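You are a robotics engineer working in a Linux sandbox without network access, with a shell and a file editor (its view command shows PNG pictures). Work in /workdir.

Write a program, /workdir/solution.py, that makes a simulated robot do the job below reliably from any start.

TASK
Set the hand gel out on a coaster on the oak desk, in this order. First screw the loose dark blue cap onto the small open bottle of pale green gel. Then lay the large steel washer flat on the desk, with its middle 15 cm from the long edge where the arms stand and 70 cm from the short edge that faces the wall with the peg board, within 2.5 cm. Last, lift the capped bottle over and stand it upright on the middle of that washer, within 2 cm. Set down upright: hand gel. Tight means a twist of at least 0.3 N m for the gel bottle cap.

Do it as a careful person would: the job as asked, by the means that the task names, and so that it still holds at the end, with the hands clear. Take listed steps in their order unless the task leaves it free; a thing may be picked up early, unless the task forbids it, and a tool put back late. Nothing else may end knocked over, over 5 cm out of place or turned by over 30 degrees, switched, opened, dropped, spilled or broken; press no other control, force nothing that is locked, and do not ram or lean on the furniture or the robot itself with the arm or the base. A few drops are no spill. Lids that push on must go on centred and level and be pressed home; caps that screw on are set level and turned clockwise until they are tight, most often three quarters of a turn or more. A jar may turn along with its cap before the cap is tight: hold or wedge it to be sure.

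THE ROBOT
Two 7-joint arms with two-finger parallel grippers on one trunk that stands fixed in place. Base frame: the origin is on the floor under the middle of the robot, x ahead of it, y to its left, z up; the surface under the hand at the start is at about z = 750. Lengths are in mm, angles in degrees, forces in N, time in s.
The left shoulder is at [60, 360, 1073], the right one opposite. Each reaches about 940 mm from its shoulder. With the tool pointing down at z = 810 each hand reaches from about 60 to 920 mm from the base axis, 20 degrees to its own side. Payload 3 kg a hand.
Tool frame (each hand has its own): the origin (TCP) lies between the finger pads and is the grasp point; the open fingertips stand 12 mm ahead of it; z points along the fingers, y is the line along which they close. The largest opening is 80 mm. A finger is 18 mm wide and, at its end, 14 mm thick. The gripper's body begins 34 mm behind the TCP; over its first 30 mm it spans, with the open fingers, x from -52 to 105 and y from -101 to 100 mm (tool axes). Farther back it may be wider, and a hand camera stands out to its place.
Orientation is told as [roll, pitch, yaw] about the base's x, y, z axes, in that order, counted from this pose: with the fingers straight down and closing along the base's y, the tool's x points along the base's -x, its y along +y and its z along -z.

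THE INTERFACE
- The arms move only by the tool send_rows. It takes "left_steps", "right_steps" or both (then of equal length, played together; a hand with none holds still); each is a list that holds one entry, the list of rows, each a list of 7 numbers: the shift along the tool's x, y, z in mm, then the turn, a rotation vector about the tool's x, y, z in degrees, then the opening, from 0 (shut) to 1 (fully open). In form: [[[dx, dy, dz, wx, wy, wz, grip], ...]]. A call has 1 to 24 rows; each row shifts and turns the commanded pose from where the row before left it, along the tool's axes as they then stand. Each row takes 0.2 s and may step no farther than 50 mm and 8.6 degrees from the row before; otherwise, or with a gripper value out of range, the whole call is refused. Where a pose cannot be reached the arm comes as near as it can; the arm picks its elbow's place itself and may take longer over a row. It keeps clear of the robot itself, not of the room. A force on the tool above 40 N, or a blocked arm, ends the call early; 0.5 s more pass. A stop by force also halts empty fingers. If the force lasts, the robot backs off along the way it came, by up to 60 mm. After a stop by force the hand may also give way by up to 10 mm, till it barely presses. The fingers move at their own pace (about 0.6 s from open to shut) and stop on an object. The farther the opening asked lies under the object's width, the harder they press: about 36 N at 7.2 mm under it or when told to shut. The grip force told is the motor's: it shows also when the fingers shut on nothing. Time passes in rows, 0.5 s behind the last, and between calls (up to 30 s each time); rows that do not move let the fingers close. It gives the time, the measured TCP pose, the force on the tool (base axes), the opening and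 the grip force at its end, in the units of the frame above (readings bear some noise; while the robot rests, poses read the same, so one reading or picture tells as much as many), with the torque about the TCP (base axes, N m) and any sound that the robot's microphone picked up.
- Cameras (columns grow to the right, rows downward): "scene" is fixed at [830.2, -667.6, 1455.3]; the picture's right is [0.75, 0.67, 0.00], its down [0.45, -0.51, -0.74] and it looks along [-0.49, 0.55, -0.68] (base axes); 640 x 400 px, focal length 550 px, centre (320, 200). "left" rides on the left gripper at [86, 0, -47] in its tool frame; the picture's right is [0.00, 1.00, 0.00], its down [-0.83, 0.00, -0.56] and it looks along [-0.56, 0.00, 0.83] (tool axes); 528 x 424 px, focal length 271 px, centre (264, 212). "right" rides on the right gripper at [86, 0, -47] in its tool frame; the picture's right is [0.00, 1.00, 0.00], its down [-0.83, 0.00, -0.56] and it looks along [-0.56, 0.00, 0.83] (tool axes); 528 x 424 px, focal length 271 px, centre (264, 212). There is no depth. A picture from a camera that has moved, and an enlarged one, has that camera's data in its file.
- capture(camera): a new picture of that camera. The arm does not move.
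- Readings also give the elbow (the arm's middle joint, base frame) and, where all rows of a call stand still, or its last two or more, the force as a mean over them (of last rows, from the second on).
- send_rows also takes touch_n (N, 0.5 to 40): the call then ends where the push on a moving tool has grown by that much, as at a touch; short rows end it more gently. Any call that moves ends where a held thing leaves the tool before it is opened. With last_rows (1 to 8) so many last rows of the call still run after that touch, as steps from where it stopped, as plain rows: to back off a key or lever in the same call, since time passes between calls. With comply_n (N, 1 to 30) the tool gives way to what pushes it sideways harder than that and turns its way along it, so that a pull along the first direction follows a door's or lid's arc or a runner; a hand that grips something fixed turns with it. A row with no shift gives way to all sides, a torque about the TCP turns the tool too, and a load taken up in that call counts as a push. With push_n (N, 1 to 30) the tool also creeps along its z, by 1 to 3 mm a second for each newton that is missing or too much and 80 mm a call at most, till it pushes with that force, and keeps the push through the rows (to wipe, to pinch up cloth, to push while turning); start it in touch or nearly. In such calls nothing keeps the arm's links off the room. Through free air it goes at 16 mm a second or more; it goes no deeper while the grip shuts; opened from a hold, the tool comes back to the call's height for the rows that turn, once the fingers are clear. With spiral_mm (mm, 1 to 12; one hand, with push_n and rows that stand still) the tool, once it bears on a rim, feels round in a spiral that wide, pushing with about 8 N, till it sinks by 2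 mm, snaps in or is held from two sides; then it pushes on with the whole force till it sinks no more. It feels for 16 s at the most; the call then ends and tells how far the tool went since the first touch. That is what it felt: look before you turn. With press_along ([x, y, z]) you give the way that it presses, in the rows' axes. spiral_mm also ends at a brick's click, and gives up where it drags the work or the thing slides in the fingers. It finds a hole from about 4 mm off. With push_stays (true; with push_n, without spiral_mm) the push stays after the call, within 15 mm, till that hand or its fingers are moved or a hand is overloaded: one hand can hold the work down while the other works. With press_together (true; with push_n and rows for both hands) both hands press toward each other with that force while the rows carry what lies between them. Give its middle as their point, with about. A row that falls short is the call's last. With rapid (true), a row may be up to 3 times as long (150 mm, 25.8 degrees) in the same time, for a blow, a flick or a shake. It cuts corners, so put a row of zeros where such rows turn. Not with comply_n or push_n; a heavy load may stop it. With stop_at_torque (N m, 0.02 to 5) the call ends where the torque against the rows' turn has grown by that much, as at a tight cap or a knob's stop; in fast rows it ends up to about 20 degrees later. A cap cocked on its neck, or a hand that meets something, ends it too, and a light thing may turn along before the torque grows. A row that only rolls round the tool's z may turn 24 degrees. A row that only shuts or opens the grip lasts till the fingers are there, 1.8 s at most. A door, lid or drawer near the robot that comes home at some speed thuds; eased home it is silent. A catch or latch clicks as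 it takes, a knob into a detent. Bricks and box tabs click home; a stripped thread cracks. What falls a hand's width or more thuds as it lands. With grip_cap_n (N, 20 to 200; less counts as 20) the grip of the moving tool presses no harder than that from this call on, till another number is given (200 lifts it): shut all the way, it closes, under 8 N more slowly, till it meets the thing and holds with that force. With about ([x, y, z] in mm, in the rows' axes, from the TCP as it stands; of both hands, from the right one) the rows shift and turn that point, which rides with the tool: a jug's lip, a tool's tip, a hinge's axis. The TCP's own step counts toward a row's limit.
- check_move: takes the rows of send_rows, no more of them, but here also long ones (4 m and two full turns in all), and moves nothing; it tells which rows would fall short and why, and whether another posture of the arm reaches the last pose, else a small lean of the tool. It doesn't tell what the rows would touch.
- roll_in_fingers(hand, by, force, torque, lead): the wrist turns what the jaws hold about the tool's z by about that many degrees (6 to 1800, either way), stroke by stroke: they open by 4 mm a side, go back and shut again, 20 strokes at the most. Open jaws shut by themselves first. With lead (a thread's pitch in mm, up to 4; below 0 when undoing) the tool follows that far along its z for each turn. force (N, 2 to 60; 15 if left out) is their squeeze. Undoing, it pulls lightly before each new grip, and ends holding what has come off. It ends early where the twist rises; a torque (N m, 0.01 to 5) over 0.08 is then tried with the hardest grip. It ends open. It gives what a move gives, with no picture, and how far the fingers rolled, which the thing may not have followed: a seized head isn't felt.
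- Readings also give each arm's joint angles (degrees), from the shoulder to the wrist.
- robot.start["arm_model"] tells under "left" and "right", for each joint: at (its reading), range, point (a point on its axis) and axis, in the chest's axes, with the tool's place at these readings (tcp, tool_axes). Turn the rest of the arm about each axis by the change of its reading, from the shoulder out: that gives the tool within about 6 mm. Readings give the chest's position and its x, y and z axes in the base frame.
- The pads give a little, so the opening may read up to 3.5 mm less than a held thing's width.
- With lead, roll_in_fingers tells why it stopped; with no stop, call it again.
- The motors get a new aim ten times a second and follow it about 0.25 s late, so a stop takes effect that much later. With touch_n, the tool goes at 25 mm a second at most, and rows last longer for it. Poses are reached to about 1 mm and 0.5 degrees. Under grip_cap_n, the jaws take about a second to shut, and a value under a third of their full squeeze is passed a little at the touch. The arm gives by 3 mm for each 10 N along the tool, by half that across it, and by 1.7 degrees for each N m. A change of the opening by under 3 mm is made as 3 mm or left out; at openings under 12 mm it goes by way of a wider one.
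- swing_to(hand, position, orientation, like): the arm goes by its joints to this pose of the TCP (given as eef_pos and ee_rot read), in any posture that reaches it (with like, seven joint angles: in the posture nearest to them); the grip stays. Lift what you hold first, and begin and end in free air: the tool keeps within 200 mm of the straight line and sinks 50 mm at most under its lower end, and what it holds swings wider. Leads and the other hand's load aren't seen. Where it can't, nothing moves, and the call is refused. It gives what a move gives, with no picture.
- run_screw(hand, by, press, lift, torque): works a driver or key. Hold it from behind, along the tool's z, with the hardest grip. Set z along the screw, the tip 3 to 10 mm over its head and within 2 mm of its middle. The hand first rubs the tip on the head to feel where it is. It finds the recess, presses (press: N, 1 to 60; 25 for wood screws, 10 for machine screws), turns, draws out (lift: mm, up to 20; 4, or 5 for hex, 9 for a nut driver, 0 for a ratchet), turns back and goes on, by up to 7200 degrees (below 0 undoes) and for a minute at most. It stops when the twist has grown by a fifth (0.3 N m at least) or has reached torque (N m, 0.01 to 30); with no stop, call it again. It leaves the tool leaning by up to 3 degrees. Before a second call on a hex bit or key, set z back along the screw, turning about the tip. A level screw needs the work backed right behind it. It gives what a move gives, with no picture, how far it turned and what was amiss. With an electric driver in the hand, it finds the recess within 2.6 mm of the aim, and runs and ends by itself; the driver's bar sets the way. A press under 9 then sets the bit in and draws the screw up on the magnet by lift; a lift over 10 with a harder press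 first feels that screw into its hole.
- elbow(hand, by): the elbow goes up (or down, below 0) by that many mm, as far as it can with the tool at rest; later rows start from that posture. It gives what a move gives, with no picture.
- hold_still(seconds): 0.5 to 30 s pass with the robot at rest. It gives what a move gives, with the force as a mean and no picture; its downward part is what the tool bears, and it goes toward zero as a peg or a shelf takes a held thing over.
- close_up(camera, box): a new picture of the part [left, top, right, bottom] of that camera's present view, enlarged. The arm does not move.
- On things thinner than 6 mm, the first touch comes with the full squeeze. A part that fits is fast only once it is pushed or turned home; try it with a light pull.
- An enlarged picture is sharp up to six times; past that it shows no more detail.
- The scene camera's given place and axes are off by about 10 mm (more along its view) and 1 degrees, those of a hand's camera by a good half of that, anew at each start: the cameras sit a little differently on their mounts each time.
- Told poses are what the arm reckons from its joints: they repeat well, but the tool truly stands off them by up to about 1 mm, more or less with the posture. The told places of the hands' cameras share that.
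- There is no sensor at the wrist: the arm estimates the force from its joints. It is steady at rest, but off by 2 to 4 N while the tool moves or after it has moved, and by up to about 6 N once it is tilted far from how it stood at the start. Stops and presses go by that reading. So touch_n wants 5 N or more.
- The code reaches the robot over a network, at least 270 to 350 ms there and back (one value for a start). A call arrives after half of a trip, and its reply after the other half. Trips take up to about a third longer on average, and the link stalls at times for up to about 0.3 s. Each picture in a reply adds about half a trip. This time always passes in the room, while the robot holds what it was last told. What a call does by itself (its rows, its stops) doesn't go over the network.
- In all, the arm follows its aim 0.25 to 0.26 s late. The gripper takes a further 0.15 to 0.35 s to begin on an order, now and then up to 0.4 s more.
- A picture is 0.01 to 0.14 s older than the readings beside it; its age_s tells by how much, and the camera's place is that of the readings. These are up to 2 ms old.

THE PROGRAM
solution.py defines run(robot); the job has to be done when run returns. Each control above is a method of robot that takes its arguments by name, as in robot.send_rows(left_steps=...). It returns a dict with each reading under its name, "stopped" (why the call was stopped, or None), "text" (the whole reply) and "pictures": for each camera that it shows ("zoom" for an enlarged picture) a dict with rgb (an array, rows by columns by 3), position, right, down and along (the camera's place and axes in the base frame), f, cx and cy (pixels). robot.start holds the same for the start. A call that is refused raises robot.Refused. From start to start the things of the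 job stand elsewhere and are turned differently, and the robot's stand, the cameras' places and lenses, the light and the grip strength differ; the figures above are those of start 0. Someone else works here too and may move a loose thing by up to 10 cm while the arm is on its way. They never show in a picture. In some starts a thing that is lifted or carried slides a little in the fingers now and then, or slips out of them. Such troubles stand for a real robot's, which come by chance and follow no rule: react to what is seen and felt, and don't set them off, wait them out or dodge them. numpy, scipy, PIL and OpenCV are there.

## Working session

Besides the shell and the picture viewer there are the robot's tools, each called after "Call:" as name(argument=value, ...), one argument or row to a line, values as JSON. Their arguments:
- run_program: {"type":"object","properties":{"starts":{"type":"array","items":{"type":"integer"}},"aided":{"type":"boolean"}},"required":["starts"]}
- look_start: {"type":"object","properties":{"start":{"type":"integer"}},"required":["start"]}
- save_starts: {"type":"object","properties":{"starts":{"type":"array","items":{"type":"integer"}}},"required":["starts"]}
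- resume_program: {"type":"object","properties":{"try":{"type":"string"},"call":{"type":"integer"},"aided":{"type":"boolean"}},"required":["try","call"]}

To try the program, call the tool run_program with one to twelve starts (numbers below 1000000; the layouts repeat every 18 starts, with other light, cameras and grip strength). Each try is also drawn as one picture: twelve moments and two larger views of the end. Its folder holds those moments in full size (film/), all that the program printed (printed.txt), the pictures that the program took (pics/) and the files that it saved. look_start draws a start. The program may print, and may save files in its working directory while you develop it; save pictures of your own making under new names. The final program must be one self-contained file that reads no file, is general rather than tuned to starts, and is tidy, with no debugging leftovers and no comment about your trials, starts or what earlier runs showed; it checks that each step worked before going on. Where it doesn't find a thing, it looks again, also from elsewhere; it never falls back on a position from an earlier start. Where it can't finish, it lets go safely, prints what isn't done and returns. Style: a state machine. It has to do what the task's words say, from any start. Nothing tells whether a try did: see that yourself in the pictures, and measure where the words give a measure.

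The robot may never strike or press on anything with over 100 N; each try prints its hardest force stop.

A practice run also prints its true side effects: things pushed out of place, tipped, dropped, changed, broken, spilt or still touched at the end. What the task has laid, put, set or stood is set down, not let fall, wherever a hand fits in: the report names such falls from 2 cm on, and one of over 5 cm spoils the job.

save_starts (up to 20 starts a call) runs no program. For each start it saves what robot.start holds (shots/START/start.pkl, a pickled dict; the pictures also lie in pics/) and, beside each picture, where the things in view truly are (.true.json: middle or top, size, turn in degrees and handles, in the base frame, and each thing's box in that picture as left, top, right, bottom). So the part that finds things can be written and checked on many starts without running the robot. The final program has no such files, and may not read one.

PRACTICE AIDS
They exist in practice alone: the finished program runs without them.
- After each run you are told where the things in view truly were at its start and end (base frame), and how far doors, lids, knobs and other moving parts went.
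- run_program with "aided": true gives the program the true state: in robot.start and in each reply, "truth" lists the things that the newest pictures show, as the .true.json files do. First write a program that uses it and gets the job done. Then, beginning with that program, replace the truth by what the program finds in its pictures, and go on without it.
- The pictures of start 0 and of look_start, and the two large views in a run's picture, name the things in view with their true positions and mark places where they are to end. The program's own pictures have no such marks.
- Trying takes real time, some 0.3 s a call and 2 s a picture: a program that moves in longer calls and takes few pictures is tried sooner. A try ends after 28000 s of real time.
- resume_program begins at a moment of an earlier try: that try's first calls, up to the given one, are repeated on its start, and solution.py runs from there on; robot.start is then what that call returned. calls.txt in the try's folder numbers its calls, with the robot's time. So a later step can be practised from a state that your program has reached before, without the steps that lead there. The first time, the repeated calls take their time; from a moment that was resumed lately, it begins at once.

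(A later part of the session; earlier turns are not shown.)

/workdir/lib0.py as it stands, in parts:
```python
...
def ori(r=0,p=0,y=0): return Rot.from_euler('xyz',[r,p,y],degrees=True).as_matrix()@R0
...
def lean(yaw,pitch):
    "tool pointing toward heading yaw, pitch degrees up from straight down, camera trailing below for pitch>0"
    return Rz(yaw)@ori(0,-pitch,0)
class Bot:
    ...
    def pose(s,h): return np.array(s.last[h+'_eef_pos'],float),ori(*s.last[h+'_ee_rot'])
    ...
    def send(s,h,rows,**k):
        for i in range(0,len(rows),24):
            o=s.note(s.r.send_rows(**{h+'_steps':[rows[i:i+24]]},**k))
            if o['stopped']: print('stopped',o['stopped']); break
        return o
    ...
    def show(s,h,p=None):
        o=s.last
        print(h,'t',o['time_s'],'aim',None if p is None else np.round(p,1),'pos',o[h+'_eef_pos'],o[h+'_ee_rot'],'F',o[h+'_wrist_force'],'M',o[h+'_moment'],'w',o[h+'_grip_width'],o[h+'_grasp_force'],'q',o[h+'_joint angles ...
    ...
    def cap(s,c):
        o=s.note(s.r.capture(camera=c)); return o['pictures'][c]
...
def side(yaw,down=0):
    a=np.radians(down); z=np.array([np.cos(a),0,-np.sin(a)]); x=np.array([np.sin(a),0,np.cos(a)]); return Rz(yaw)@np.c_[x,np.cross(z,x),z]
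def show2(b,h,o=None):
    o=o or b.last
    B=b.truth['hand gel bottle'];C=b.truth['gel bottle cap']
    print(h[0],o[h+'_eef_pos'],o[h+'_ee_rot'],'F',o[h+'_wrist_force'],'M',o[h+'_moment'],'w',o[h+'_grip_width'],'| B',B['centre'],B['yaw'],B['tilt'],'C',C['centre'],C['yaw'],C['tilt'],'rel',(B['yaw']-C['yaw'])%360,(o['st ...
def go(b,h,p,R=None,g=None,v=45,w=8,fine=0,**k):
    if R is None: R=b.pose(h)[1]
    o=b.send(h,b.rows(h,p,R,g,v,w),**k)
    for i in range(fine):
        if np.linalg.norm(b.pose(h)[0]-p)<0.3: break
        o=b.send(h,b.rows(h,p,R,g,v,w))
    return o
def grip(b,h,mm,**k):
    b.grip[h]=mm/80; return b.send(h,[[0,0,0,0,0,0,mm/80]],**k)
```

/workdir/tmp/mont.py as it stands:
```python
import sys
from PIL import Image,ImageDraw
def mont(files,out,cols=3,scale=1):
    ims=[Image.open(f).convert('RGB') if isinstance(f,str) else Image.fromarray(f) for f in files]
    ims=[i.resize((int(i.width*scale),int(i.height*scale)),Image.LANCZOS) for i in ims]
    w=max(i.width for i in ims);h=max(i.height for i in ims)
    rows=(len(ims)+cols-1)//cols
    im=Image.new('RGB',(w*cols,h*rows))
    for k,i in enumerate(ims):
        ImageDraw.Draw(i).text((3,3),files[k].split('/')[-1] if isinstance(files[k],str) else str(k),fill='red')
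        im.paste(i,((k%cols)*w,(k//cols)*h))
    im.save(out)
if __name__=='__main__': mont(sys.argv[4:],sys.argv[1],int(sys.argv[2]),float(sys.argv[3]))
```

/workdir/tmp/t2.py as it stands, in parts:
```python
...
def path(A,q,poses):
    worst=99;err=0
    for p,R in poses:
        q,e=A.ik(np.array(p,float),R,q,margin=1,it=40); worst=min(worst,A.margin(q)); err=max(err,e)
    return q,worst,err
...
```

```bash
cd /workdir; cat > solution.py <<'E'
import sys,os
sys.path.insert(0,'/workdir')
from lib0 import *
def run(robot):
    b=Bot(robot)
    B=np.array(b.truth['hand gel bottle']['centre']); C=np.array(b.truth['gel bottle cap']['centre']); W=np.array(b.truth['large steel washer']['centre'])
    yb=b.truth['hand gel bottle']['yaw']
    h='right'
    go(b,'left',[450,400,1050],ori(0,0,0))
    ya=(yb+90)%180-90
    if ya<-45: ya+=180
    go(b,h,[B[0],B[1],900],ori(0,0,ya))
    go(b,h,[B[0],B[1],812],ori(0,0,ya),v=15,fine=1)
    grip(b,h,0,grip_cap_n=20)
    go(b,h,[B[0],B[1],822],v=5)
    S=np.array([600,-170])
    go(b,h,[*S,822],ori(0,0,90),v=15,fine=1)
    go(b,h,[*S,805],v=2,touch_n=5)
    grip(b,h,60); show2(b,h)
    S=b.pose(h)[0][:2]
    go(b,h,[*S,900])
    go(b,h,[C[0],C[1],900],ori(0,0,0),g=0.6)
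    go(b,h,[C[0],C[1],768],v=20,fine=2)
    grip(b,h,0,grip_cap_n=200)
    go(b,h,[C[0],C[1],880])
    go(b,h,[*S,880],ori(0,0,180))
    g=np.arange(-4,4.01,.1); X,Y=np.meshgrid(g,g); P=np.exp(-(X**2+Y**2)/2/0.8**2)
    from scipy.ndimage import gaussian_filter
    for i in range(20):
        k=np.argmax(gaussian_filter(P,4)); off=np.array([X.flat[k],Y.flat[k]])
        go(b,h,[*(S+off),859],ori(0,0,180),v=10,fine=2)
        go(b,h,[*(S+off),843],ori(0,0,180),v=1.5,touch_n=5); p=b.pose(h)[0]; print('peck',off.round(1),(p[:2]-S).round(1),p[2])
        if p[2]<850: break
        P*=1-0.9*(np.hypot(X-p[0]+S[0],Y-p[1]+S[1])<0.7)
    b.send(h,[[0,0,0,0,0,12,0]]*22,push_n=8); show2(b,h)
    grip(b,h,40)
    go(b,h,[*S,846],ori(0,0,60));go(b,h,[*S,846],ori(0,0,180),fine=1); grip(b,h,0)
    b.send(h,[[0,0,0,0,0,12,0]]*20,push_n=8); show2(b,h)
    yb=b.truth['hand gel bottle']['yaw']; a=(yb-90)%180
    grip(b,h,40); go(b,h,[*S,845],ori(0,0,60));go(b,h,[*S,845],ori(0,0,180),fine=1); grip(b,h,0)
    b.send(h,[[0,0,0,0,0,a/15,0]]*15,push_n=8); show2(b,h)
    grip(b,h,50); show2(b,h)
    go(b,h,[*S,900]);  go(b,h,[S[0],S[1]-60,900],ori(0,0,90))
    go(b,h,[S[0],S[1]-60,900],lean(90,45)); b.show(h)
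    B=np.array(b.truth['hand gel bottle']['centre']); yb=b.truth['hand gel bottle']['yaw']
    Rh=side(-90,6)
    go(b,'left',[B[0],B[1]+250,980],ori(0,0,0));go(b,'left',[B[0],B[1]+130,900],Rh); b.show('left')
    P=np.array([B[0],B[1]+3,804])
    go(b,'left',P-Rh[:,2]*70,Rh,v=25);go(b,'left',P,Rh,v=15,fine=1); b.show('left'); b.cap('left')
    grip(b,'left',0); show2(b,'left')
    Rt=lean(105,45); P=np.array([B[0],B[1],844])
    go(b,h,P-Rt[:,2]*60,Rt,v=25); go(b,h,P,Rt,v=15,fine=1); b.show(h)
    grip(b,h,0); show2(b,h); b.cap(h); b.cap('left'); b.cap('scene')
E
```

```text
(no output)
```

Call:
run_program(
  starts=[15],
  aided=true,
)

```text
start 15: the program ran to its end; ended at 263 s after 138 calls; force stops 0; side effects: gel bottle tipped; gel bottle/cap tipped; picture: runs/010_start15/film.png
truly, at the start (base frame, mm): hand gel bottle middle [563.0, -287.0, 794.0], turned 86.0 degrees; large steel washer middle [820.0, -133.0, 752.0], turned 146.0 degrees; oak desk top top [475.0, 150.0, 750.0], turned -90.0 degrees; rechargeable battery middle [637.0, 379.0, 778.0], turned 95.0 degrees; rechargeable battery middle [673.0, 379.0, 778.0], turned -16.0 degrees; test button middle [760.0, 385.0, 786.0], slid to -0.0 (shut 0.0, open 2.0); blue press top middle [500.0, -150.0, 774.0], turned to 0.0 degrees (shut 0.0, open 20.0); rechargeable battery middle [637.0, 415.0, 778.0], turned 58.0 degrees; rechargeable battery middle [673.0, 415.0, 778.0], turned -53.0 degrees; video adapter middle [752.0, -486.0, 759.0], turned 0.0 degrees; battery tester lid middle [811.0, 385.0, 806.0], turned to -0.0 degrees (shut 0.0, open 125.0); gel bottle cap middle [500.0, -150.0, 760.0], turned -90.0 degrees; battery rack middle [655.0, 415.0, 761.0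], turned -90.0 degrees; battery tester middle [792.0, 385.0, 779.0], turned -90.0 degrees; monitor lead plug middle [752.0, -541.0, 758.0], turned 0.0 degrees; front thumb screw middle [739.0, -560.0, 758.0], turned to 0.0 degrees (shut 0.0, open 720.0)
truly, at the end (base frame, mm): hand gel bottle middle [659.0, -161.0, 762.0], turned 104.0 degrees; large steel washer middle [820.0, -133.0, 752.0], turned 146.0 degrees; oak desk top top [475.0, 150.0, 750.0], turned -90.0 degrees; gel bottle cap middle [590.0, -130.0, 762.0], turned -142.0 degrees; small usb plug middle [828.0, -233.0, 753.0], turned -58.0 degrees; audio lead middle [846.0, -353.0, 759.0]; adapter lead middle [867.0, -370.0, 769.0]; video adapter middle [752.0, -486.0, 759.0], turned 0.0 degrees; power lead middle [832.0, -456.0, 754.0]; usb lead middle [842.0, -466.0, 752.0]; monitor lead plug middle [752.0, -541.0, 758.0], turned 0.0 degrees; barrel plug middle [989.0, -410.0, 754.0], turned 178.0 degrees; clip microphone middle [951.0, -495.0, 768.0], turned -90.0 degrees
truly, parts that move: test button slides from 0 (shut) to 2 (open) mm: -0 at the start, -0 to -0 on the way, -0 at the end; blue press top turns from 0 (shut) to 20 (open) degrees: 0 at the start, 0 to 0 on the way, 0 at the end; battery tester lid turns from 0 (shut) to 125 (open) degrees: -0 at the start, -0 to -0 on the way, -0 at the end; front thumb screw turns from 0 (shut) to 720 (open) degrees: 0 at the start, 0 to 0 on the way, 0 at the end; back thumb screw turns from 0 (shut) to 720 (open) degrees: 0 at the start, 0 to 0 on the way, 0 at the end
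] F [0.1, 0.7, 0.1] M [-0.12, 0.15, 0.17] w 60.3 | B [600.0, -171.0, 794.0] 91.0 0 C [500.0, -150.0, 760.0] -90.0 0 rel 181.0 
peck [0. 0.] [-23.4  14.6] 875.1
peck [0. 0.] [-24.9  24.5] 871.2
peck [0. 0.] [-25.2  28.3] 868.0
peck [0. 0.] [-23.4  24.8] 864.1
peck [0. 0.] [-21.3  25.9] 862.4
peck [0. 0.] [-20.1  26.7] 862.2
peck [0. 0.] [-18.5  32.5] 864.3
peck [0. 0.] [-17.9  35. ] 865.2
peck [0. 0.] [-13.   17.3] 858.9
peck [0. 0.] [-13.5  16.6] 858.2
peck [0. 0.] [-13.5  16.6] 858.2
peck [0. 0.] [-13.5  16.6] 858.2
peck [0. 0.] [-13.5  16.6] 858.2
peck [0. 0.] [-13.5  16.6] 858.2
peck [0. 0.] [-13.5  16.6] 858.2
peck [0. 0.] [-13.5  16.6] 858.3
peck [0. 0.] [-13.5  16.6] 858.2
peck [0. 0.] [-13.5  16.6] 858.2
peck [0. 0.] [-13.5  16.6] 858.2
peck [0. 0.] [-13.5  16.6] 858.2
r [586.6, -153.9, 858.2] [-4.8, 9.0, -148.5] F [0.8, 1.1, -0.8] M [-0.11, 0.33, -0.15] w 22.6 | B [600.0, -171.0, 794.0] 91.0 0 C [588.0, -152.0, 850.0] 122.0 11 rel 329.0 
r [586.6, -154.0, 858.3] [-5.3, 9.1, -148.6] F [0.7, 1.1, -0.9] M [-0.05, 0.26, -0.21] w 0.0 | B [600.0, -171.0, 794.0] 91.0 0 C [590.0, -130.0, 762.0] -142.0 90 rel 233.0 
r [589.0, -150.4, 842.3] [-5.2, 9.5, -149.0] F [1.1, 0.8, 0.9] M [-0.32, 0.12, -0.05] w 0.0 | B [600.0, -171.0, 794.0] 91.0 0 C [590.0, -130.0, 762.0] -142.0 90 rel 233.0 
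r [588.9, -150.3, 844.4] [-4.9, 9.6, -149.0] F [2.1, 1.7, 1.8] M [-0.27, 0.08, 0.13] w 50.0 | B [609.0, -182.0, 797.0] 90.0 18 C [590.0, -130.0, 762.0] -142.0 90 rel 232.0 
right t 241.3 aim None pos [588.9, -150.3, 844.4] [-4.8, 9.6, -149.0] F [1.2, 1.2, -2.7] M [-0.17, 0.14, 0.18] w 50.0 0.0 q [91.9, 67.6, -76.9, 122.3, 88.5, 66.7, 118.9]
left t 248.7 aim None pos [658.8, -30.3, 901.2] [-0.3, 84.2, 89.5] F [-2.3, 0.0, 0.9] M [0.07, -0.29, -0.04] w 79.9 0.0 q [-4.4, 48.3, 29.3, 98.2, 86.5, 58.7, 36.1]
left t 253.6 aim None pos [659.5, -156.5, 803.2] [1.2, 84.3, 91.5] F [2.1, 6.5, -3.4] M [-0.99, 0.15, -0.41] w 79.9 0.1 q [10.3, 69.7, 29.9, 74.6, 87.5, 50.5, 35.1]
l [659.3, -156.4, 803.1] [2.3, 84.3, 92.4] F [2.1, 4.7, -2.9] M [-0.78, 0.09, -0.46] w 0.0 | B [659.0, -161.0, 762.0] 104.0 90 C [590.0, -130.0, 762.0] -142.0 90 rel 246.0 
right t 259.1 aim None pos [589.6, -153.4, 846.3] [-5.4, 10.7, -150.0] F [-1.4, -4.5, 3.6] M [0.3, -0.17, -0.54] w 50.0 0.0 q [91.9, 67.0, -76.9, 123.1, 89.5, 66.2, 118.6]
r [589.5, -153.7, 846.2] [-5.6, 10.6, -149.9] F [-0.8, -5.5, 4.5] M [0.44, -0.17, -0.52] w 0.0 | B [659.0, -161.0, 762.0] 104.0 90 C [590.0, -130.0, 762.0] -142.0 90 rel 246.0
```

```bash
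cd /workdir; cat > lib1.py <<'E'
import numpy as np, math
from scipy.spatial.transform import Rotation as Rot
from scipy.ndimage import gaussian_filter
R0=np.diag([-1.,1,-1])
def frame(yaw,lean=0): return Rot.from_euler('yz',[-lean,yaw],degrees=True).as_matrix()@R0
class Short(Exception): pass
class Arm:
    def __init__(s,b,h):
        s.b=b;s.h=h;s.g=min(1,s.get('grip_width')/80)
        R=s.R; y=R[:,1]; s.yaw=math.degrees(math.atan2(-y[0],y[1])); s.lean=0
        s.sync()
    def get(s,k): return s.b.last[s.h+'_'+k]
    @property
    def p(s): return np.array(s.get('eef_pos'),float)
    @property
    def R(s): return Rot.from_euler('xyz',s.get('ee_rot'),degrees=True).as_matrix()@R0
    def sync(s):
        R=s.R; y=R[:,1]; a=math.degrees(math.atan2(-y[0],y[1])); s.yaw+=(a-s.yaw+180)%360-180
        hd=np.array([math.cos(math.radians(a)),math.sin(math.radians(a)),0]); s.lean=math.degrees(math.atan2(R[:,2]@hd,-R[2,2]))
    def rows(s,p,yaw,lean,v,w):
        p0,Ra=s.p,s.R
        n=max(1,math.ceil(np.linalg.norm(p-p0)/v),math.ceil(math.hypot(yaw-s.yaw,lean-s.lean)/w))
        out=[]
        for i in range(1,n+1):
            Rb=frame(s.yaw+(yaw-s.yaw)*i/n,s.lean+(lean-s.lean)*i/n)
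            out.append([*map(float,Ra.T@(p-p0)/n),*map(float,Rot.from_matrix(Ra.T@Rb).as_rotvec(degrees=True)),float(s.g)]); Ra=Rb
        return out
    def send(s,rows,**k):
        for i in range(0,len(rows),20):
            o=s.b.note(s.b.r.send_rows(**{s.h+'_steps':[rows[i:i+20]]},**k)); s.sync()
            if o['stopped']: break
        return o
    def go(s,p=None,yaw=None,lean=None,g=None,v=45,w=7.5,fine=0,**k):
        p=s.p if p is None else np.array(p,float); yaw=s.yaw if yaw is None else yaw; lean=s.lean if lean is None else lean
        if g is not None: s.g=g/80
        o=s.send(s.rows(p,yaw,lean,v,w),**k)
        if k: return o
        if o['stopped'] or np.linalg.norm(s.p-p)>6: s.show(); raise Short(o['text'])
        for i in range(fine):
            if np.linalg.norm(s.p-p)<0.3: break
            o=s.send(s.rows(p,yaw,lean,v,w))
        return o
    def twist(s,a,step=12,**k):
        n=math.ceil(abs(a)/step); ax=s.R.T@[0,0,-1]
        if abs(s.lean)<2: ax=np.array([0,0,1.])
        y=s.yaw; rows=[[0,0,0,*map(float,ax*a/n),s.g]]*n
        o=s.b.note(s.b.r.send_rows(**{s.h+'_steps':[rows]},**k))
        if not o['stopped']: s.yaw=y-a
        s.sync(); return o
    def grip(s,mm,**k): s.g=mm/80; return s.send([[0,0,0,0,0,0,s.g]],**k)
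    def still(s,n=6,**k): return s.send([[0,0,0,0,0,0,s.g]]*n,**k)
    def show(s,tag=''): print(tag,s.h[0],s.p,round(s.yaw,1),round(s.lean,1),'F',s.get('wrist_force'),'M',s.get('moment'),'w',s.get('grip_width'),'q',np.round(s.get('joint angles')).astype(int).tolist())
    def show2(s,tag=''):
        B=s.b.truth['hand gel bottle'];C=s.b.truth['gel bottle cap']
        print(tag,s.h[0],s.p,round(s.yaw,1),'F',s.get('wrist_force'),'M',s.get('moment'),'w',s.get('grip_width'),'| B',B['centre'],B['yaw'],B['tilt'],'C',C['centre'],C['yaw'],C['tilt'],'rel',(B['yaw']-C['yaw'])%360,brief(s.b.last)[:150])
def brief(o): return ' | '.join(l for l in o['text'].split('\n') if not l.startswith(('left','right','chest','time_s')))
class Bot:
    def __init__(s,robot):
        s.r=robot; s.truth={}; s.note(robot.start); s.L=Arm(s,'left'); s.R=Arm(s,'right')
    def note(s,o):
        if 'left_eef_pos' in o: s.last=o
        for x in o.get('truth') or []: s.truth[x['name']]=x
        return o
    def cap(s,c): return s.note(s.r.capture(camera=c))['pictures'][c]
    def at(s,n): return np.array(s.truth[n]['centre'])
    def zoom(s,c,P,half):
        p=s.cap(c); d=np.array(P)-p['position']
        u=p['cx']+p['f']*d@p['right']/(d@p['along']); v=p['cy']+p['f']*d@p['down']/(d@p['along'])
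        s.r.close_up(camera=c,box=[int(max(0,u-half)),int(max(0,v-half)),int(min(p['rgb'].shape[1],u+half)),int(min(p['rgb'].shape[0],v+half))])
BO,CA,WA='hand gel bottle','gel bottle cap','large steel washer'
E
cat > solution.py <<'E'
import sys,os
sys.path.insert(0,'/workdir')
from lib1 import *
def run(robot):
    b=Bot(robot); T=b.R; H=b.L
    B=b.at(BO); C=b.at(CA)
    H.go([450,400,1050],0)
    ya=b.truth[BO]['yaw']%180
    T.go([B[0],B[1],900],ya)
    T.go([B[0],B[1],812],ya,v=15,fine=1)
    T.grip(0,grip_cap_n=20)
    T.go([B[0],B[1],822],v=5)
    S=np.array([600,-170])
    T.go([*S,822],90,0,v=15,fine=1)
    T.go([*S,805],90,0,v=2,touch_n=5)
    T.grip(60); T.show2()
    S=T.p[:2]
    T.go([*S,900])
    T.go([C[0],C[1],900],0,0,g=50)
    T.go([C[0],C[1],768],0,0,v=20,fine=2)
    T.grip(0,grip_cap_n=200)
    T.go([C[0],C[1],880])
    T.go([*S,880],180,0)
    g=np.arange(-4,4.01,.1); X,Y=np.meshgrid(g,g); P=np.exp(-(X**2+Y**2)/2/0.8**2)
    for i in range(20):
        k=np.argmax(gaussian_filter(P,4)); off=np.array([X.flat[k],Y.flat[k]])
        T.go([*(S+off),860],180,0,v=10,fine=2)
        T.go([*(S+off),843],180,0,v=1.5,touch_n=5); p=T.p; print('peck',off.round(1),(p[:2]-S).round(1),p[2])
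        if p[2]<850: break
        P*=1-0.9*(np.hypot(X-p[0]+S[0],Y-p[1]+S[1])<0.7)
    else: return
    T.twist(264,push_n=8); T.show2()
    T.grip(40); T.go([*S,846],180,0,fine=1); T.grip(0)
    T.twist(240,push_n=8); T.show2()
    a=(b.truth[BO]['yaw']-90)%180
    T.grip(40); T.go([*S,845],180,0,fine=1); T.grip(0)
    T.twist(a,push_n=8); T.show2()
    T.grip(50); T.show2()
    T.go([*S,900]);  T.go([S[0],S[1]-60,900],90,45); T.show()
    B=b.at(BO)
    H.go([B[0],B[1]+250,980],0,0);H.go([B[0],B[1]+130,900],90,-84); H.show()
    P=np.array([B[0],B[1]+3,804])
    H.go(P-frame(90,-84)[:,2]*70,90,-84,v=25);H.go(P,90,-84,v=15,fine=1); H.show(); b.cap('left')
    H.grip(0); H.show2()
    P=np.array([B[0],B[1],844])
    T.go(P-frame(105,45)[:,2]*60,105,45,v=25); T.go(P,105,45,v=15,fine=1); T.show()
    T.grip(0); T.show2(); b.cap('right'); b.cap('left'); b.cap('scene')
E
```

```text
(no output)
```

Call:
run_program(
  starts=[15],
  aided=true,
)

```text
start 15: the program ran to its end; ended at 124 s after 57 calls; force stops 0; side effects: gel bottle is still touched; gel bottle/cap is still touched; picture: runs/011_start15/film.png
truly, at the start (base frame, mm): hand gel bottle middle [563.0, -287.0, 794.0], turned 86.0 degrees; large steel washer middle [820.0, -133.0, 752.0], turned 146.0 degrees; oak desk top top [475.0, 150.0, 750.0], turned -90.0 degrees; rechargeable battery middle [637.0, 379.0, 778.0], turned 95.0 degrees; rechargeable battery middle [673.0, 379.0, 778.0], turned -16.0 degrees; test button middle [760.0, 385.0, 786.0], slid to -0.0 (shut 0.0, open 2.0); blue press top middle [500.0, -150.0, 774.0], turned to 0.0 degrees (shut 0.0, open 20.0); rechargeable battery middle [637.0, 415.0, 778.0], turned 58.0 degrees; rechargeable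 battery middle [673.0, 415.0, 778.0], turned -53.0 degrees; video adapter middle [752.0, -486.0, 759.0], turned 0.0 degrees; battery tester lid middle [811.0, 385.0, 806.0], turned to -0.0 degrees (shut 0.0, open 125.0); gel bottle cap middle [500.0, -150.0, 760.0], turned -90.0 degrees; battery rack middle [655.0, 415.0, 761.0], turned -90.0 degrees; battery tester middle [792.0, 385.0, 779.0], turned -90.0 degrees; monitor lead plug middle [752.0, -541.0, 758.0], turned 0.0 degrees; front thumb screw middle [739.0, -560.0, 758.0], turned to 0.0 degrees (shut 0.0, open 720.0)
truly, at the end (base frame, mm): hand gel bottle middle [602.0, -169.0, 795.0], turned -89.0 degrees; large steel washer middle [820.0, -133.0, 752.0], turned 146.0 degrees; oak desk top top [475.0, 150.0, 750.0], turned -90.0 degrees; gel bottle cap middle [602.0, -169.0, 836.0], turned -154.0 degrees; blue press top middle [602.0, -169.0, 850.0], turned to 0.0 degrees (shut 0.0, open 20.0); small usb plug middle [828.0, -233.0, 753.0], turned -58.0 degrees; audio lead middle [846.0, -353.0, 759.0]; adapter lead middle [867.0, -370.0, 769.0]; video adapter middle [752.0, -486.0, 759.0], turned 0.0 degrees; power lead middle [832.0, -456.0, 754.0]; usb lead middle [842.0, -466.0, 752.0]; monitor lead plug middle [752.0, -541.0, 758.0], turned 0.0 degrees
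truly, parts that move: test button slides from 0 (shut) to 2 (open) mm: -0 at the start, -0 to -0 on the way, -0 at the end; blue press top turns from 0 (shut) to 20 (open) degrees: 0 at the start, 0 to 0 on the way, 0 at the end; battery tester lid turns from 0 (shut) to 125 (open) degrees: -0 at the start, -0 to -0 on the way, -0 at the end; front thumb screw turns from 0 (shut) to 720 (open) degrees: 0 at the start, 0 to 0 on the way, 0 at the end; back thumb screw turns from 0 (shut) to 720 (open) degrees: 0 at the start, 0 to 0 on the way, 0 at the end
 r [ 599.1 -168.6  812.6] 89.9 F [-0.2, -0.1, -0.5] M [-0.13, 0.07, -0.07] w 60.3 | B [600.0, -169.0, 794.0] 91.0 0 C [500.0, -150.0, 760.0] -90.0 0 rel 181.0 
peck [0. 0.] [0.2 1.3] 856.5
peck [ 0.  -0.1] [ 0.1 -0.3] 847.4
 r [ 600.1 -168.9  845.3] -84.1 F [-0.6, 0.2, 7.9] M [-0.05, 0.44, -0.17] w 22.6 | B [601.0, -169.0, 794.0] 87.0 0 C [601.0, -169.0, 837.0] -174.0 0 rel 261.0 
 r [ 600.1 -169.4  844.9] -60.1 F [1.8, -1.7, 8.0] M [-0.12, 0.55, -0.03] w 22.6 | B [600.0, -168.0, 795.0] 10.0 1 C [600.0, -168.0, 836.0] -54.0 1 rel 64.0 
 r [ 600.2 -168.4  844.2] 79.9 F [-0.5, 0.3, 6.4] M [-0.35, 0.44, 0.13] w 22.2 | B [601.0, -169.0, 794.0] -89.0 0 C [601.0, -169.0, 836.0] -154.0 0 rel 65.0 
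 r [ 600.4 -168.2  844.3] 79.9 F [0.5, 1.4, -1.6] M [-0.22, 0.33, 0.09] w 50.3 | B [602.0, -169.0, 794.0] -89.0 0 C [602.0, -169.0, 836.0] -154.0 0 rel 65.0 
 r [ 599.1 -229.1  899.9] 89.8 44.8 F [1.3, -0.4, -0.5] M [-0.13, 0.18, -0.03] w 50.3 q [-25, 21, 30, 126, 52, 46, -127]
 l [601.5 -39.6 899.3] 90.0 -84.0 F [0.3, -0.5, 0.6] M [-0.05, -0.13, -0.31] w 79.9 q [-2, 41, 27, 109, 95, 60, 30]
 l [ 601.4 -166.9  804.2] 90.0 -83.9 F [-0.9, -1.9, -0.1] M [-0.15, -0.18, -0.17] w 79.9 q [13, 62, 27, 87, 99, 52, 26]
 l [ 601.6 -166.8  803.7] 90.0 F [-1.1, -1.9, 0.2] M [-0.12, -0.17, -0.16] w 24.1 | B [602.0, -169.0, 795.0] -89.0 0 C [602.0, -169.0, 836.0] -154.0 0 rel 65.0 
 r [ 602.  -168.7  843.5] 105.0 45.0 F [2.3, 1.1, -1.2] M [0.1, 0.24, 0.18] w 50.3 q [-19, 34, 30, 117, 40, 48, -129]
 r [ 601.9 -168.7  843.7] 105.0 F [2.0, 1.2, -1.3] M [0.13, 0.25, 0.19] w 22.6 | B [602.0, -169.0, 795.0] -89.0 0 C [602.0, -169.0, 836.0] -154.0 0 rel 65.0
```

```bash
cd /workdir; R=runs/011_start15; python3 tmp/mont.py tmp/m.png 3 0.9 $(ls $R/pics/*.png | tail -4) $R/film/11*; tail -5 $R/calls.txt
```

```text
53 119.9 s send_rows
54 121.9 s send_rows
55 122.3 s capture
56 122.9 s capture
57 123.4 s capture
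```

View /workdir/tmp/m.png

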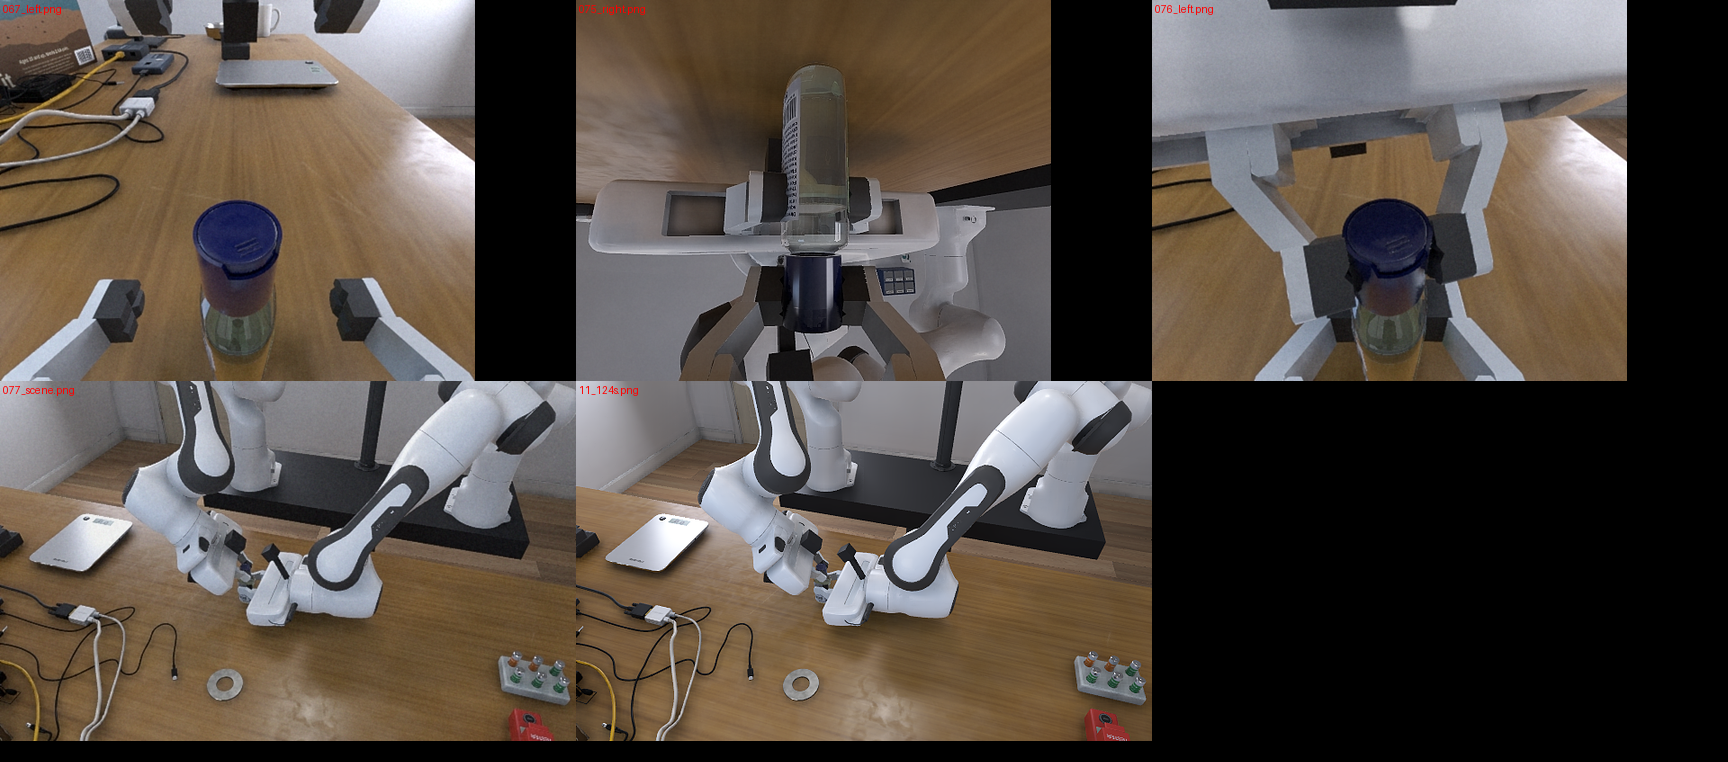

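```bash
cd /workdir; cat > solution.py <<'E'
import sys,os
sys.path.insert(0,'/workdir')
from lib1 import *
def run(robot):
    b=Bot(robot); T=b.R; H=b.L; T.g=0; H.g=0
    b.cap('right')
    def sh():
        B=b.truth[BO];C=b.truth[CA]
        print(round(T.yaw,1),round(H.yaw,1),'MT',T.get('moment'),'MH',H.get('moment'),'FT',T.get('wrist_force'),B['yaw'],C['yaw'],(B['yaw']-C['yaw'])%360,T.get('grip_width'),H.get('grip_width'),brief(b.last)[:60])
    T.still(); sh()
    for i in range(14):
        T.twist(3,step=1); sh()
    T.still(); sh()
    T.grip(50); sh()
E
```

```text
(no output)
```

Call:
resume_program(
  try="runs/011_start15",
  call=54,
  aided=true,
)

```text
start 15: the program ran to its end; ended at 149 s after 18 calls; force stops 0; side effects: gel bottle is still touched; picture: runs/012_start15/film.png
truly, at the start (base frame, mm): hand gel bottle middle [563.0, -287.0, 794.0], turned 86.0 degrees; large steel washer middle [820.0, -133.0, 752.0], turned 146.0 degrees; oak desk top top [475.0, 150.0, 750.0], turned -90.0 degrees; rechargeable battery middle [637.0, 379.0, 778.0], turned 95.0 degrees; rechargeable battery middle [673.0, 379.0, 778.0], turned -16.0 degrees; test button middle [760.0, 385.0, 786.0], slid to -0.0 (shut 0.0, open 2.0); blue press top middle [500.0, -150.0, 774.0], turned to 0.0 degrees (shut 0.0, open 20.0); rechargeable battery middle [637.0, 415.0, 778.0], turned 58.0 degrees; rechargeable battery middle [673.0, 415.0, 778.0], turned -53.0 degrees; video adapter middle [752.0, -486.0, 759.0], turned 0.0 degrees; battery tester lid middle [811.0, 385.0, 806.0], turned to -0.0 degrees (shut 0.0, open 125.0); gel bottle cap middle [500.0, -150.0, 760.0], turned -90.0 degrees; battery rack middle [655.0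, 415.0, 761.0], turned -90.0 degrees; battery tester middle [792.0, 385.0, 779.0], turned -90.0 degrees; monitor lead plug middle [752.0, -541.0, 758.0], turned 0.0 degrees; front thumb screw middle [739.0, -560.0, 758.0], turned to 0.0 degrees (shut 0.0, open 720.0)
truly, at the end (base frame, mm): hand gel bottle middle [602.0, -168.0, 795.0], turned -100.0 degrees; large steel washer middle [820.0, -133.0, 752.0], turned 146.0 degrees; oak desk top top [475.0, 150.0, 750.0], turned -90.0 degrees; gel bottle cap middle [602.0, -168.0, 836.0], turned 170.0 degrees; blue press top middle [602.0, -168.0, 850.0], turned to -0.0 degrees (shut 0.0, open 20.0); small usb plug middle [828.0, -233.0, 753.0], turned -58.0 degrees; audio lead middle [846.0, -353.0, 759.0]; adapter lead middle [867.0, -370.0, 769.0]; video adapter middle [752.0, -486.0, 759.0], turned 0.0 degrees; power lead middle [832.0, -456.0, 754.0]; usb lead middle [842.0, -466.0, 752.0]; monitor lead plug middle [752.0, -541.0, 758.0], turned 0.0 degrees; white video plug middle [1008.0, -295.0, 765.0], turned -82.0 degrees
truly, parts that move: test button slides from 0 (shut) to 2 (open) mm: -0 at the start, -0 to -0 on the way, -0 at the end; blue press top turns from 0 (shut) to 20 (open) degrees: 0 at the start, 0 to 0 on the way, -0 at the end; battery tester lid turns from 0 (shut) to 125 (open) degrees: -0 at the start, -0 to -0 on the way, -0 at the end; front thumb screw turns from 0 (shut) to 720 (open) degrees: 0 at the start, 0 to 0 on the way, 0 at the end; back thumb screw turns from 0 (shut) to 720 (open) degrees: 0 at the start, 0 to 0 on the way, 0 at the end
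105.0 90.0 MT [0.12, 0.25, 0.19] MH [-0.11, -0.15, -0.15] FT [2.0, 1.2, -1.3] -89.0 -154.0 65.0 22.6 24.1 
102.1 90.0 MT [0.21, -0.08, 0.36] MH [0.02, -0.11, -0.32] FT [2.2, 0.1, -0.4] -90.0 -157.0 67.0 22.6 24.1 
99.3 90.0 MT [0.14, 0.12, 0.14] MH [0.12, -0.14, -0.38] FT [0.9, 1.1, 0.2] -90.0 -159.0 69.0 22.6 24.1 
96.1 90.0 MT [0.05, 0.11, 0.38] MH [0.07, -0.09, -0.45] FT [0.8, 0.8, -0.4] -90.0 -163.0 73.0 22.6 24.1 
93.4 90.0 MT [0.1, 0.35, 0.52] MH [-0.03, -0.12, -0.57] FT [0.8, 2.5, -1.4] -90.0 -165.0 75.0 22.6 24.1 
90.5 90.0 MT [0.0, 0.2, 0.47] MH [-0.09, -0.16, -0.66] FT [0.6, 1.8, -0.7] -90.0 -168.0 78.0 22.6 24.1 
87.8 90.0 MT [-0.12, 0.03, 0.44] MH [0.08, -0.16, -0.71] FT [1.3, 1.7, 0.0] -90.0 -171.0 81.0 22.6 24.1 
84.9 90.0 MT [-0.11, 0.14, 0.26] MH [0.11, -0.12, -0.73] FT [0.0, 2.2, -0.2] -92.0 -174.0 82.0 22.6 24.1 
81.5 90.0 MT [-0.18, 0.01, 0.5] MH [0.06, -0.03, -0.75] FT [-0.3, 2.8, -0.8] -92.0 -177.0 85.0 22.6 24.1 
79.1 90.0 MT [-0.06, 0.07, 0.41] MH [0.04, -0.05, -0.8] FT [-1.6, 2.3, -1.7] -92.0 -179.0 87.0 22.6 24.1 
76.0 90.0 MT [-0.01, 0.17, 0.42] MH [0.19, -0.06, -0.75] FT [1.1, 1.7, -0.7] -93.0 178.0 89.0 22.6 24.1 
73.1 90.0 MT [0.12, 0.05, 0.55] MH [-0.05, -0.07, -0.91] FT [-0.5, 1.7, -0.5] -93.0 175.0 92.0 22.6 24.1 
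70.0 90.0 MT [0.1, 0.17, 0.62] MH [-0.06, -0.17, -1.0] FT [0.0, 1.5, 1.5] -94.0 175.0 91.0 22.6 24.1 
66.9 90.0 MT [-0.07, -0.12, 0.47] MH [-0.12, -0.17, -0.9] FT [0.2, 0.1, -1.2] -97.0 171.0 92.0 22.2 24.4 
63.5 90.0 MT [-0.08, 0.04, 0.55] MH [-0.12, -0.09, -0.76] FT [-1.1, 0.0, 0.1] -100.0 168.0 92.0 22.2 24.4 
63.7 90.0 MT [-0.06, 0.03, 0.54] MH [-0.13, -0.1, -0.76] FT [-1.3, 0.1, -0.4] -100.0 168.0 92.0 22.2 24.4 
62.9 90.0 MT [-0.08, 0.04, -0.17] MH [0.01, -0.15, -0.25] FT [0.9, 0.0, -0.7] -100.0 170.0 90.0 50.3 24.4
```

```bash
cd /workdir; tail -2 runs/012_start15/calls.txt; cat > solution.py <<'E'
import sys,os
sys.path.insert(0,'/workdir')
from lib1 import *
def run(robot):
    b=Bot(robot); T=b.R; H=b.L
    b.cap('right')
    T.go(T.p-T.R[:,2]*60)
    H.grip(70); H.go(H.p-H.R[:,2]*70,v=25); H.go(H.p+[0,60,100]); H.go([500,300,1000],0,0); H.show()
    T.go([600,-250,950],0,0)
    W=b.at(WA); G=np.array([490,200])
    T.go([W[0],W[1],900],0,0,g=80); T.go([W[0],W[1],770],0,0,v=25,fine=1)
    T.go([W[0],W[1],755],0,0,v=1.5,touch_n=5); T.show('touch')
    T.go(T.p+[0,0,1]); T.show()
    T.grip(0); T.show(); b.cap('right')
    T.go(T.p+[0,0,15],v=5); print(b.truth[WA]); b.cap('right')
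    H.go([400,500,1050])
    T.go([760,0,778],v=25); T.go([*G,778],v=25,fine=1);T.show(); print(b.truth[WA])
    T.go([*G,750],0,0,v=1.5,touch_n=5); T.show('touch'); T.grip(80); print(b.truth[WA])
    T.go([*G,950]); B=b.at(BO); yb=b.truth[BO]['yaw']%180-90
    T.go([B[0],B[1],950],yb,0,g=50); T.go([B[0],B[1],845],yb,0,v=25,fine=2); T.grip(0); T.go(T.p+[0,0,15],v=5)
    W=b.at(WA)
    for off in [(0,0),(0,1.5),(0,3),(2,0),(4,0),(7,0),(0,4.5)]:
        T.go([W[0]+off[0],W[1]+off[1],857],0,0,v=20,fine=2)
        T.go([W[0]+off[0],W[1]+off[1],840],0,0,v=1.5,touch_n=5); T.grip(34); T.still(8); b.cap('right'); B=b.truth[BO]
        print(off,T.p,B['centre'],B['tilt'],B['foot_top_z'],b.at(WA))
        T.grip(0); T.go(T.p+[0,0,8],v=4)
E
```

```text
71 147.6 s send_rows
72 149.1 s send_rows
```

Call:
resume_program(
  try="runs/012_start15",
  call=72,
  aided=true,
)

```text
start 15: the program ran to its end; ended at 300 s after 92 calls; force stops 0; side effects: gel bottle tipped; picture: runs/013_start15/film.png
truly, at the start (base frame, mm): hand gel bottle middle [563.0, -287.0, 794.0], turned 86.0 degrees; large steel washer middle [820.0, -133.0, 752.0], turned 146.0 degrees; oak desk top top [475.0, 150.0, 750.0], turned -90.0 degrees; rechargeable battery middle [637.0, 379.0, 778.0], turned 95.0 degrees; rechargeable battery middle [673.0, 379.0, 778.0], turned -16.0 degrees; test button middle [760.0, 385.0, 786.0], slid to -0.0 (shut 0.0, open 2.0); blue press top middle [500.0, -150.0, 774.0], turned to 0.0 degrees (shut 0.0, open 20.0); rechargeable battery middle [637.0, 415.0, 778.0], turned 58.0 degrees; rechargeable battery middle [673.0, 415.0, 778.0], turned -53.0 degrees; video adapter middle [752.0, -486.0, 759.0], turned 0.0 degrees; battery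 tester lid middle [811.0, 385.0, 806.0], turned to -0.0 degrees (shut 0.0, open 125.0); gel bottle cap middle [500.0, -150.0, 760.0], turned -90.0 degrees; battery rack middle [655.0, 415.0, 761.0], turned -90.0 degrees; battery tester middle [792.0, 385.0, 779.0], turned -90.0 degrees; monitor lead plug middle [752.0, -541.0, 758.0], turned 0.0 degrees; front thumb screw middle [739.0, -560.0, 758.0], turned to 0.0 degrees (shut 0.0, open 720.0)
truly, at the end (base frame, mm): hand gel bottle middle [435.0, 201.0, 765.0], turned -85.0 degrees; large steel washer middle [490.0, 200.0, 752.0], turned 146.0 degrees; oak desk top top [475.0, 150.0, 750.0], turned -90.0 degrees; gel bottle cap middle [394.0, 198.0, 762.0], turned 7.0 degrees; blue press top middle [380.0, 197.0, 761.0], turned to 0.0 degrees (shut 0.0, open 20.0); rechargeable battery middle [637.0, 379.0, 778.0], turned 95.0 degrees; rechargeable battery middle [673.0, 379.0, 778.0], turned -16.0 degrees; rechargeable battery middle [637.0, 415.0, 778.0], turned 58.0 degrees; battery rack middle [655.0, 415.0, 761.0], turned -90.0 degrees; rechargeable battery middle [673.0, 415.0, 778.0], turned -53.0 degrees; rechargeable battery middle [637.0, 451.0, 778.0], turned 21.0 degrees; rechargeable battery middle [673.0, 451.0, 778.0], turned -90.0 degrees; test button middle [760.0, 385.0, 786.0], slid to -0.0 (shut 0.0, open 2.0); battery tester middle [792.0, 385.0, 779.0], turned -90.0 degrees; battery tester lid middle [811.0, 385.0, 806.0], turned to -0.0 degrees (shut 0.0, open 125.0); battery charger middle [798.0, 515.0, 779.0], turned -90.0 degrees
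truly, parts that move: test button slides from 0 (shut) to 2 (open) mm: -0 at the start, -0 to -0 on the way, -0 at the end; blue press top turns from 0 (shut) to 20 (open) degrees: 0 at the start, 0 to 0 on the way, 0 at the end; battery tester lid turns from 0 (shut) to 125 (open) degrees: -0 at the start, -0 to -0 on the way, -0 at the end; front thumb screw turns from 0 (shut) to 720 (open) degrees: 0 at the start, 0 to 0 on the way, 0 at the end; battery charger lid turns from 0 (shut) to 125 (open) degrees: -0 at the start, -0 to -0 on the way, -0 at the end
 l [ 500.1  300.2 1000.4] -0.2 0.1 F [1.1, -1.8, -1.0] M [0.3, 0.2, -0.01] w 70.3 q [0, -12, 8, 144, 2, 48, 6]
touch r [ 820.2 -132.8  761.1] 0.2 -0.0 F [-0.2, 0.9, 1.1] M [0.0, 0.16, 0.0] w 79.9 q [16, 75, 0, 42, 0, 62, 16]
 r [ 820.3 -132.9  762.4] 0.2 0.1 F [-0.4, 1.9, -0.1] M [-0.2, 0.14, -0.12] w 79.9 q [16, 75, 0, 43, 0, 62, 16]
 r [ 820.2 -132.9  762.2] 0.2 0.1 F [-0.1, 2.1, -0.3] M [-0.26, 0.18, -0.1] w 65.9 q [16, 75, 0, 43, 0, 62, 16]
{'name': 'large steel washer', 'centre': [820.0, -133.0, 767.0], 'size': [67.0, 67.0, 4.0], 'yaw': 146.0, 'tilt': 0, 'foot_top_z': [765.0, 769.0]}
 r [488.8 200.4 778.2] 0.2 0.1 F [2.0, 1.5, -1.2] M [-0.24, 0.32, -0.05] w 65.9 q [51, 50, 2, 87, -3, 43, 54]
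{'name': 'large steel washer', 'centre': [489.0, 201.0, 768.0], 'size': [67.0, 67.0, 4.0], 'yaw': 146.0, 'tilt': 0, 'foot_top_z': [766.0, 770.0]}
touch r [491.2 200.5 762.2] 0.2 0.1 F [0.8, 1.7, 0.4] M [-0.27, 0.25, -0.16] w 65.9 q [50, 52, 2, 86, -3, 42, 54]
{'name': 'large steel washer', 'centre': [490.0, 200.0, 752.0], 'size': [67.0, 67.0, 4.0], 'yaw': 146.0, 'tilt': 0, 'foot_top_z': [750.0, 754.0]}
(0, 0) [490.3 200.2 848.5] [490.0, 201.0, 799.0] 0 [754.0, 843.0] [490. 200. 752.]
(0, 1.5) [489.9 201.4 848.5] [490.0, 200.0, 798.0] 4 [752.0, 844.0] [490. 200. 752.]
(0, 3) [490.2 203.3 848.5] [490.0, 201.0, 798.0] 4 [752.0, 844.0] [490. 200. 752.]
(2, 0) [492.3 200.6 848.3] [491.0, 200.0, 798.0] 5 [752.0, 844.0] [490. 200. 752.]
(4, 0) [493.4 199.7 848.3] [491.0, 199.0, 798.0] 6 [751.0, 844.0] [490. 200. 752.]
(7, 0) [497.1 200.1 849.1] [435.0, 201.0, 765.0] 94 [749.0, 781.0] [490. 200. 752.]
(0, 4.5) [490.1 204.6 839.9] [435.0, 201.0, 765.0] 94 [749.0, 781.0] [490. 200. 752.]
```

```bash
cd /workdir; grep -n "" runs/013_start15/calls.txt | sed -n 95,106p; cat > solution.py <<'E'
import sys,os
sys.path.insert(0,'/workdir')
from lib1 import *
def run(robot):
    b=Bot(robot); T=b.R; H=b.L
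    b.cap('right')
    T.grip(80); W=b.at(WA)[:2]
    T.go([*W,800],0,0); b.zoom('right',[*W,754],90)
    T.go([*W,763],90,0,v=15,fine=2); T.grip(0); wx=T.p[0]; T.grip(80)
    T.go([*W,763],0,0,v=15,fine=2); T.grip(0); wy=T.p[1]; T.grip(80); W=np.array([wx,wy]); print('W',W,b.at(WA))
    T.go([*W,950]); B=b.at(BO); yb=b.truth[BO]['yaw']%180
    T.go([B[0],B[1],950],yb,0,g=50); T.go([B[0],B[1],845],yb,0,v=25,fine=2); T.grip(0); T.go(T.p+[0,0,15],v=5)
    S=W+[0,-80]
    T.go([*S,858],90,0,v=25)
    for off in [(0,0),(1,0),(0,.8),(2,0),(0,-.8),(4,0),(6,0),(8,0),(10,0),(12,0),(14,0),(10,2),(12,3),(14,4),(0,18),(0,15),(0,12)]:
        T.go([*S,857],90,0,v=20); T.go([*S,835],90,0,v=2.5,touch_n=5); T.grip(30); T.grip(45); b.cap('right')
        if b.truth[BO]['tilt']>3: print('fell'); return
        yb=b.truth[BO]['yaw']%180; B=b.at(BO)
        T.go([B[0],B[1],845],yb-90,0,fine=2); T.grip(0); y=T.p[1]; T.grip(45)
        T.go([B[0],y,845],yb,0,fine=2); T.grip(0); dy=y-T.p[1];  T.go(T.p+[0,0,12],v=5)
        T.go([W[0]+off[0],W[1]+off[1]-dy,856],90,0,v=20,fine=2)
        T.go([W[0]+off[0],W[1]+off[1]-dy,840],90,0,v=1.5,touch_n=5); q=T.p; T.grip(34); T.still(8); B=b.truth[BO]
        print(off,(q[:2]-W+[0,dy]).round(1),q[2],B['centre'],B['tilt'],B['foot_top_z'],b.at(CA),b.at(WA))
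        T.grip(0); T.go(T.p+[0,0,9],v=4)
E
```

```text
95:95 193.0 s send_rows
96:96 195.6 s send_rows
97:97 197.5 s send_rows
98:98 198.6 s send_rows
99:99 199.7 s send_rows
100:100 201.6 s send_rows
101:101 203.1 s send_rows
102:102 208.0 s send_rows
103:103 209.1 s send_rows
104:104 210.1 s send_rows
105:105 212.8 s send_rows
106:106 214.1 s send_rows
```

```bash
cd /workdir; sed -n 86,95p runs/013_start15/calls.txt
```

```text
86 174.6 s capture
87 176.2 s send_rows
88 176.6 s capture
89 178.9 s send_rows
90 181.2 s send_rows
91 184.9 s send_rows
92 186.0 s send_rows
93 189.6 s send_rows
94 191.1 s send_rows
95 193.0 s send_rows
```

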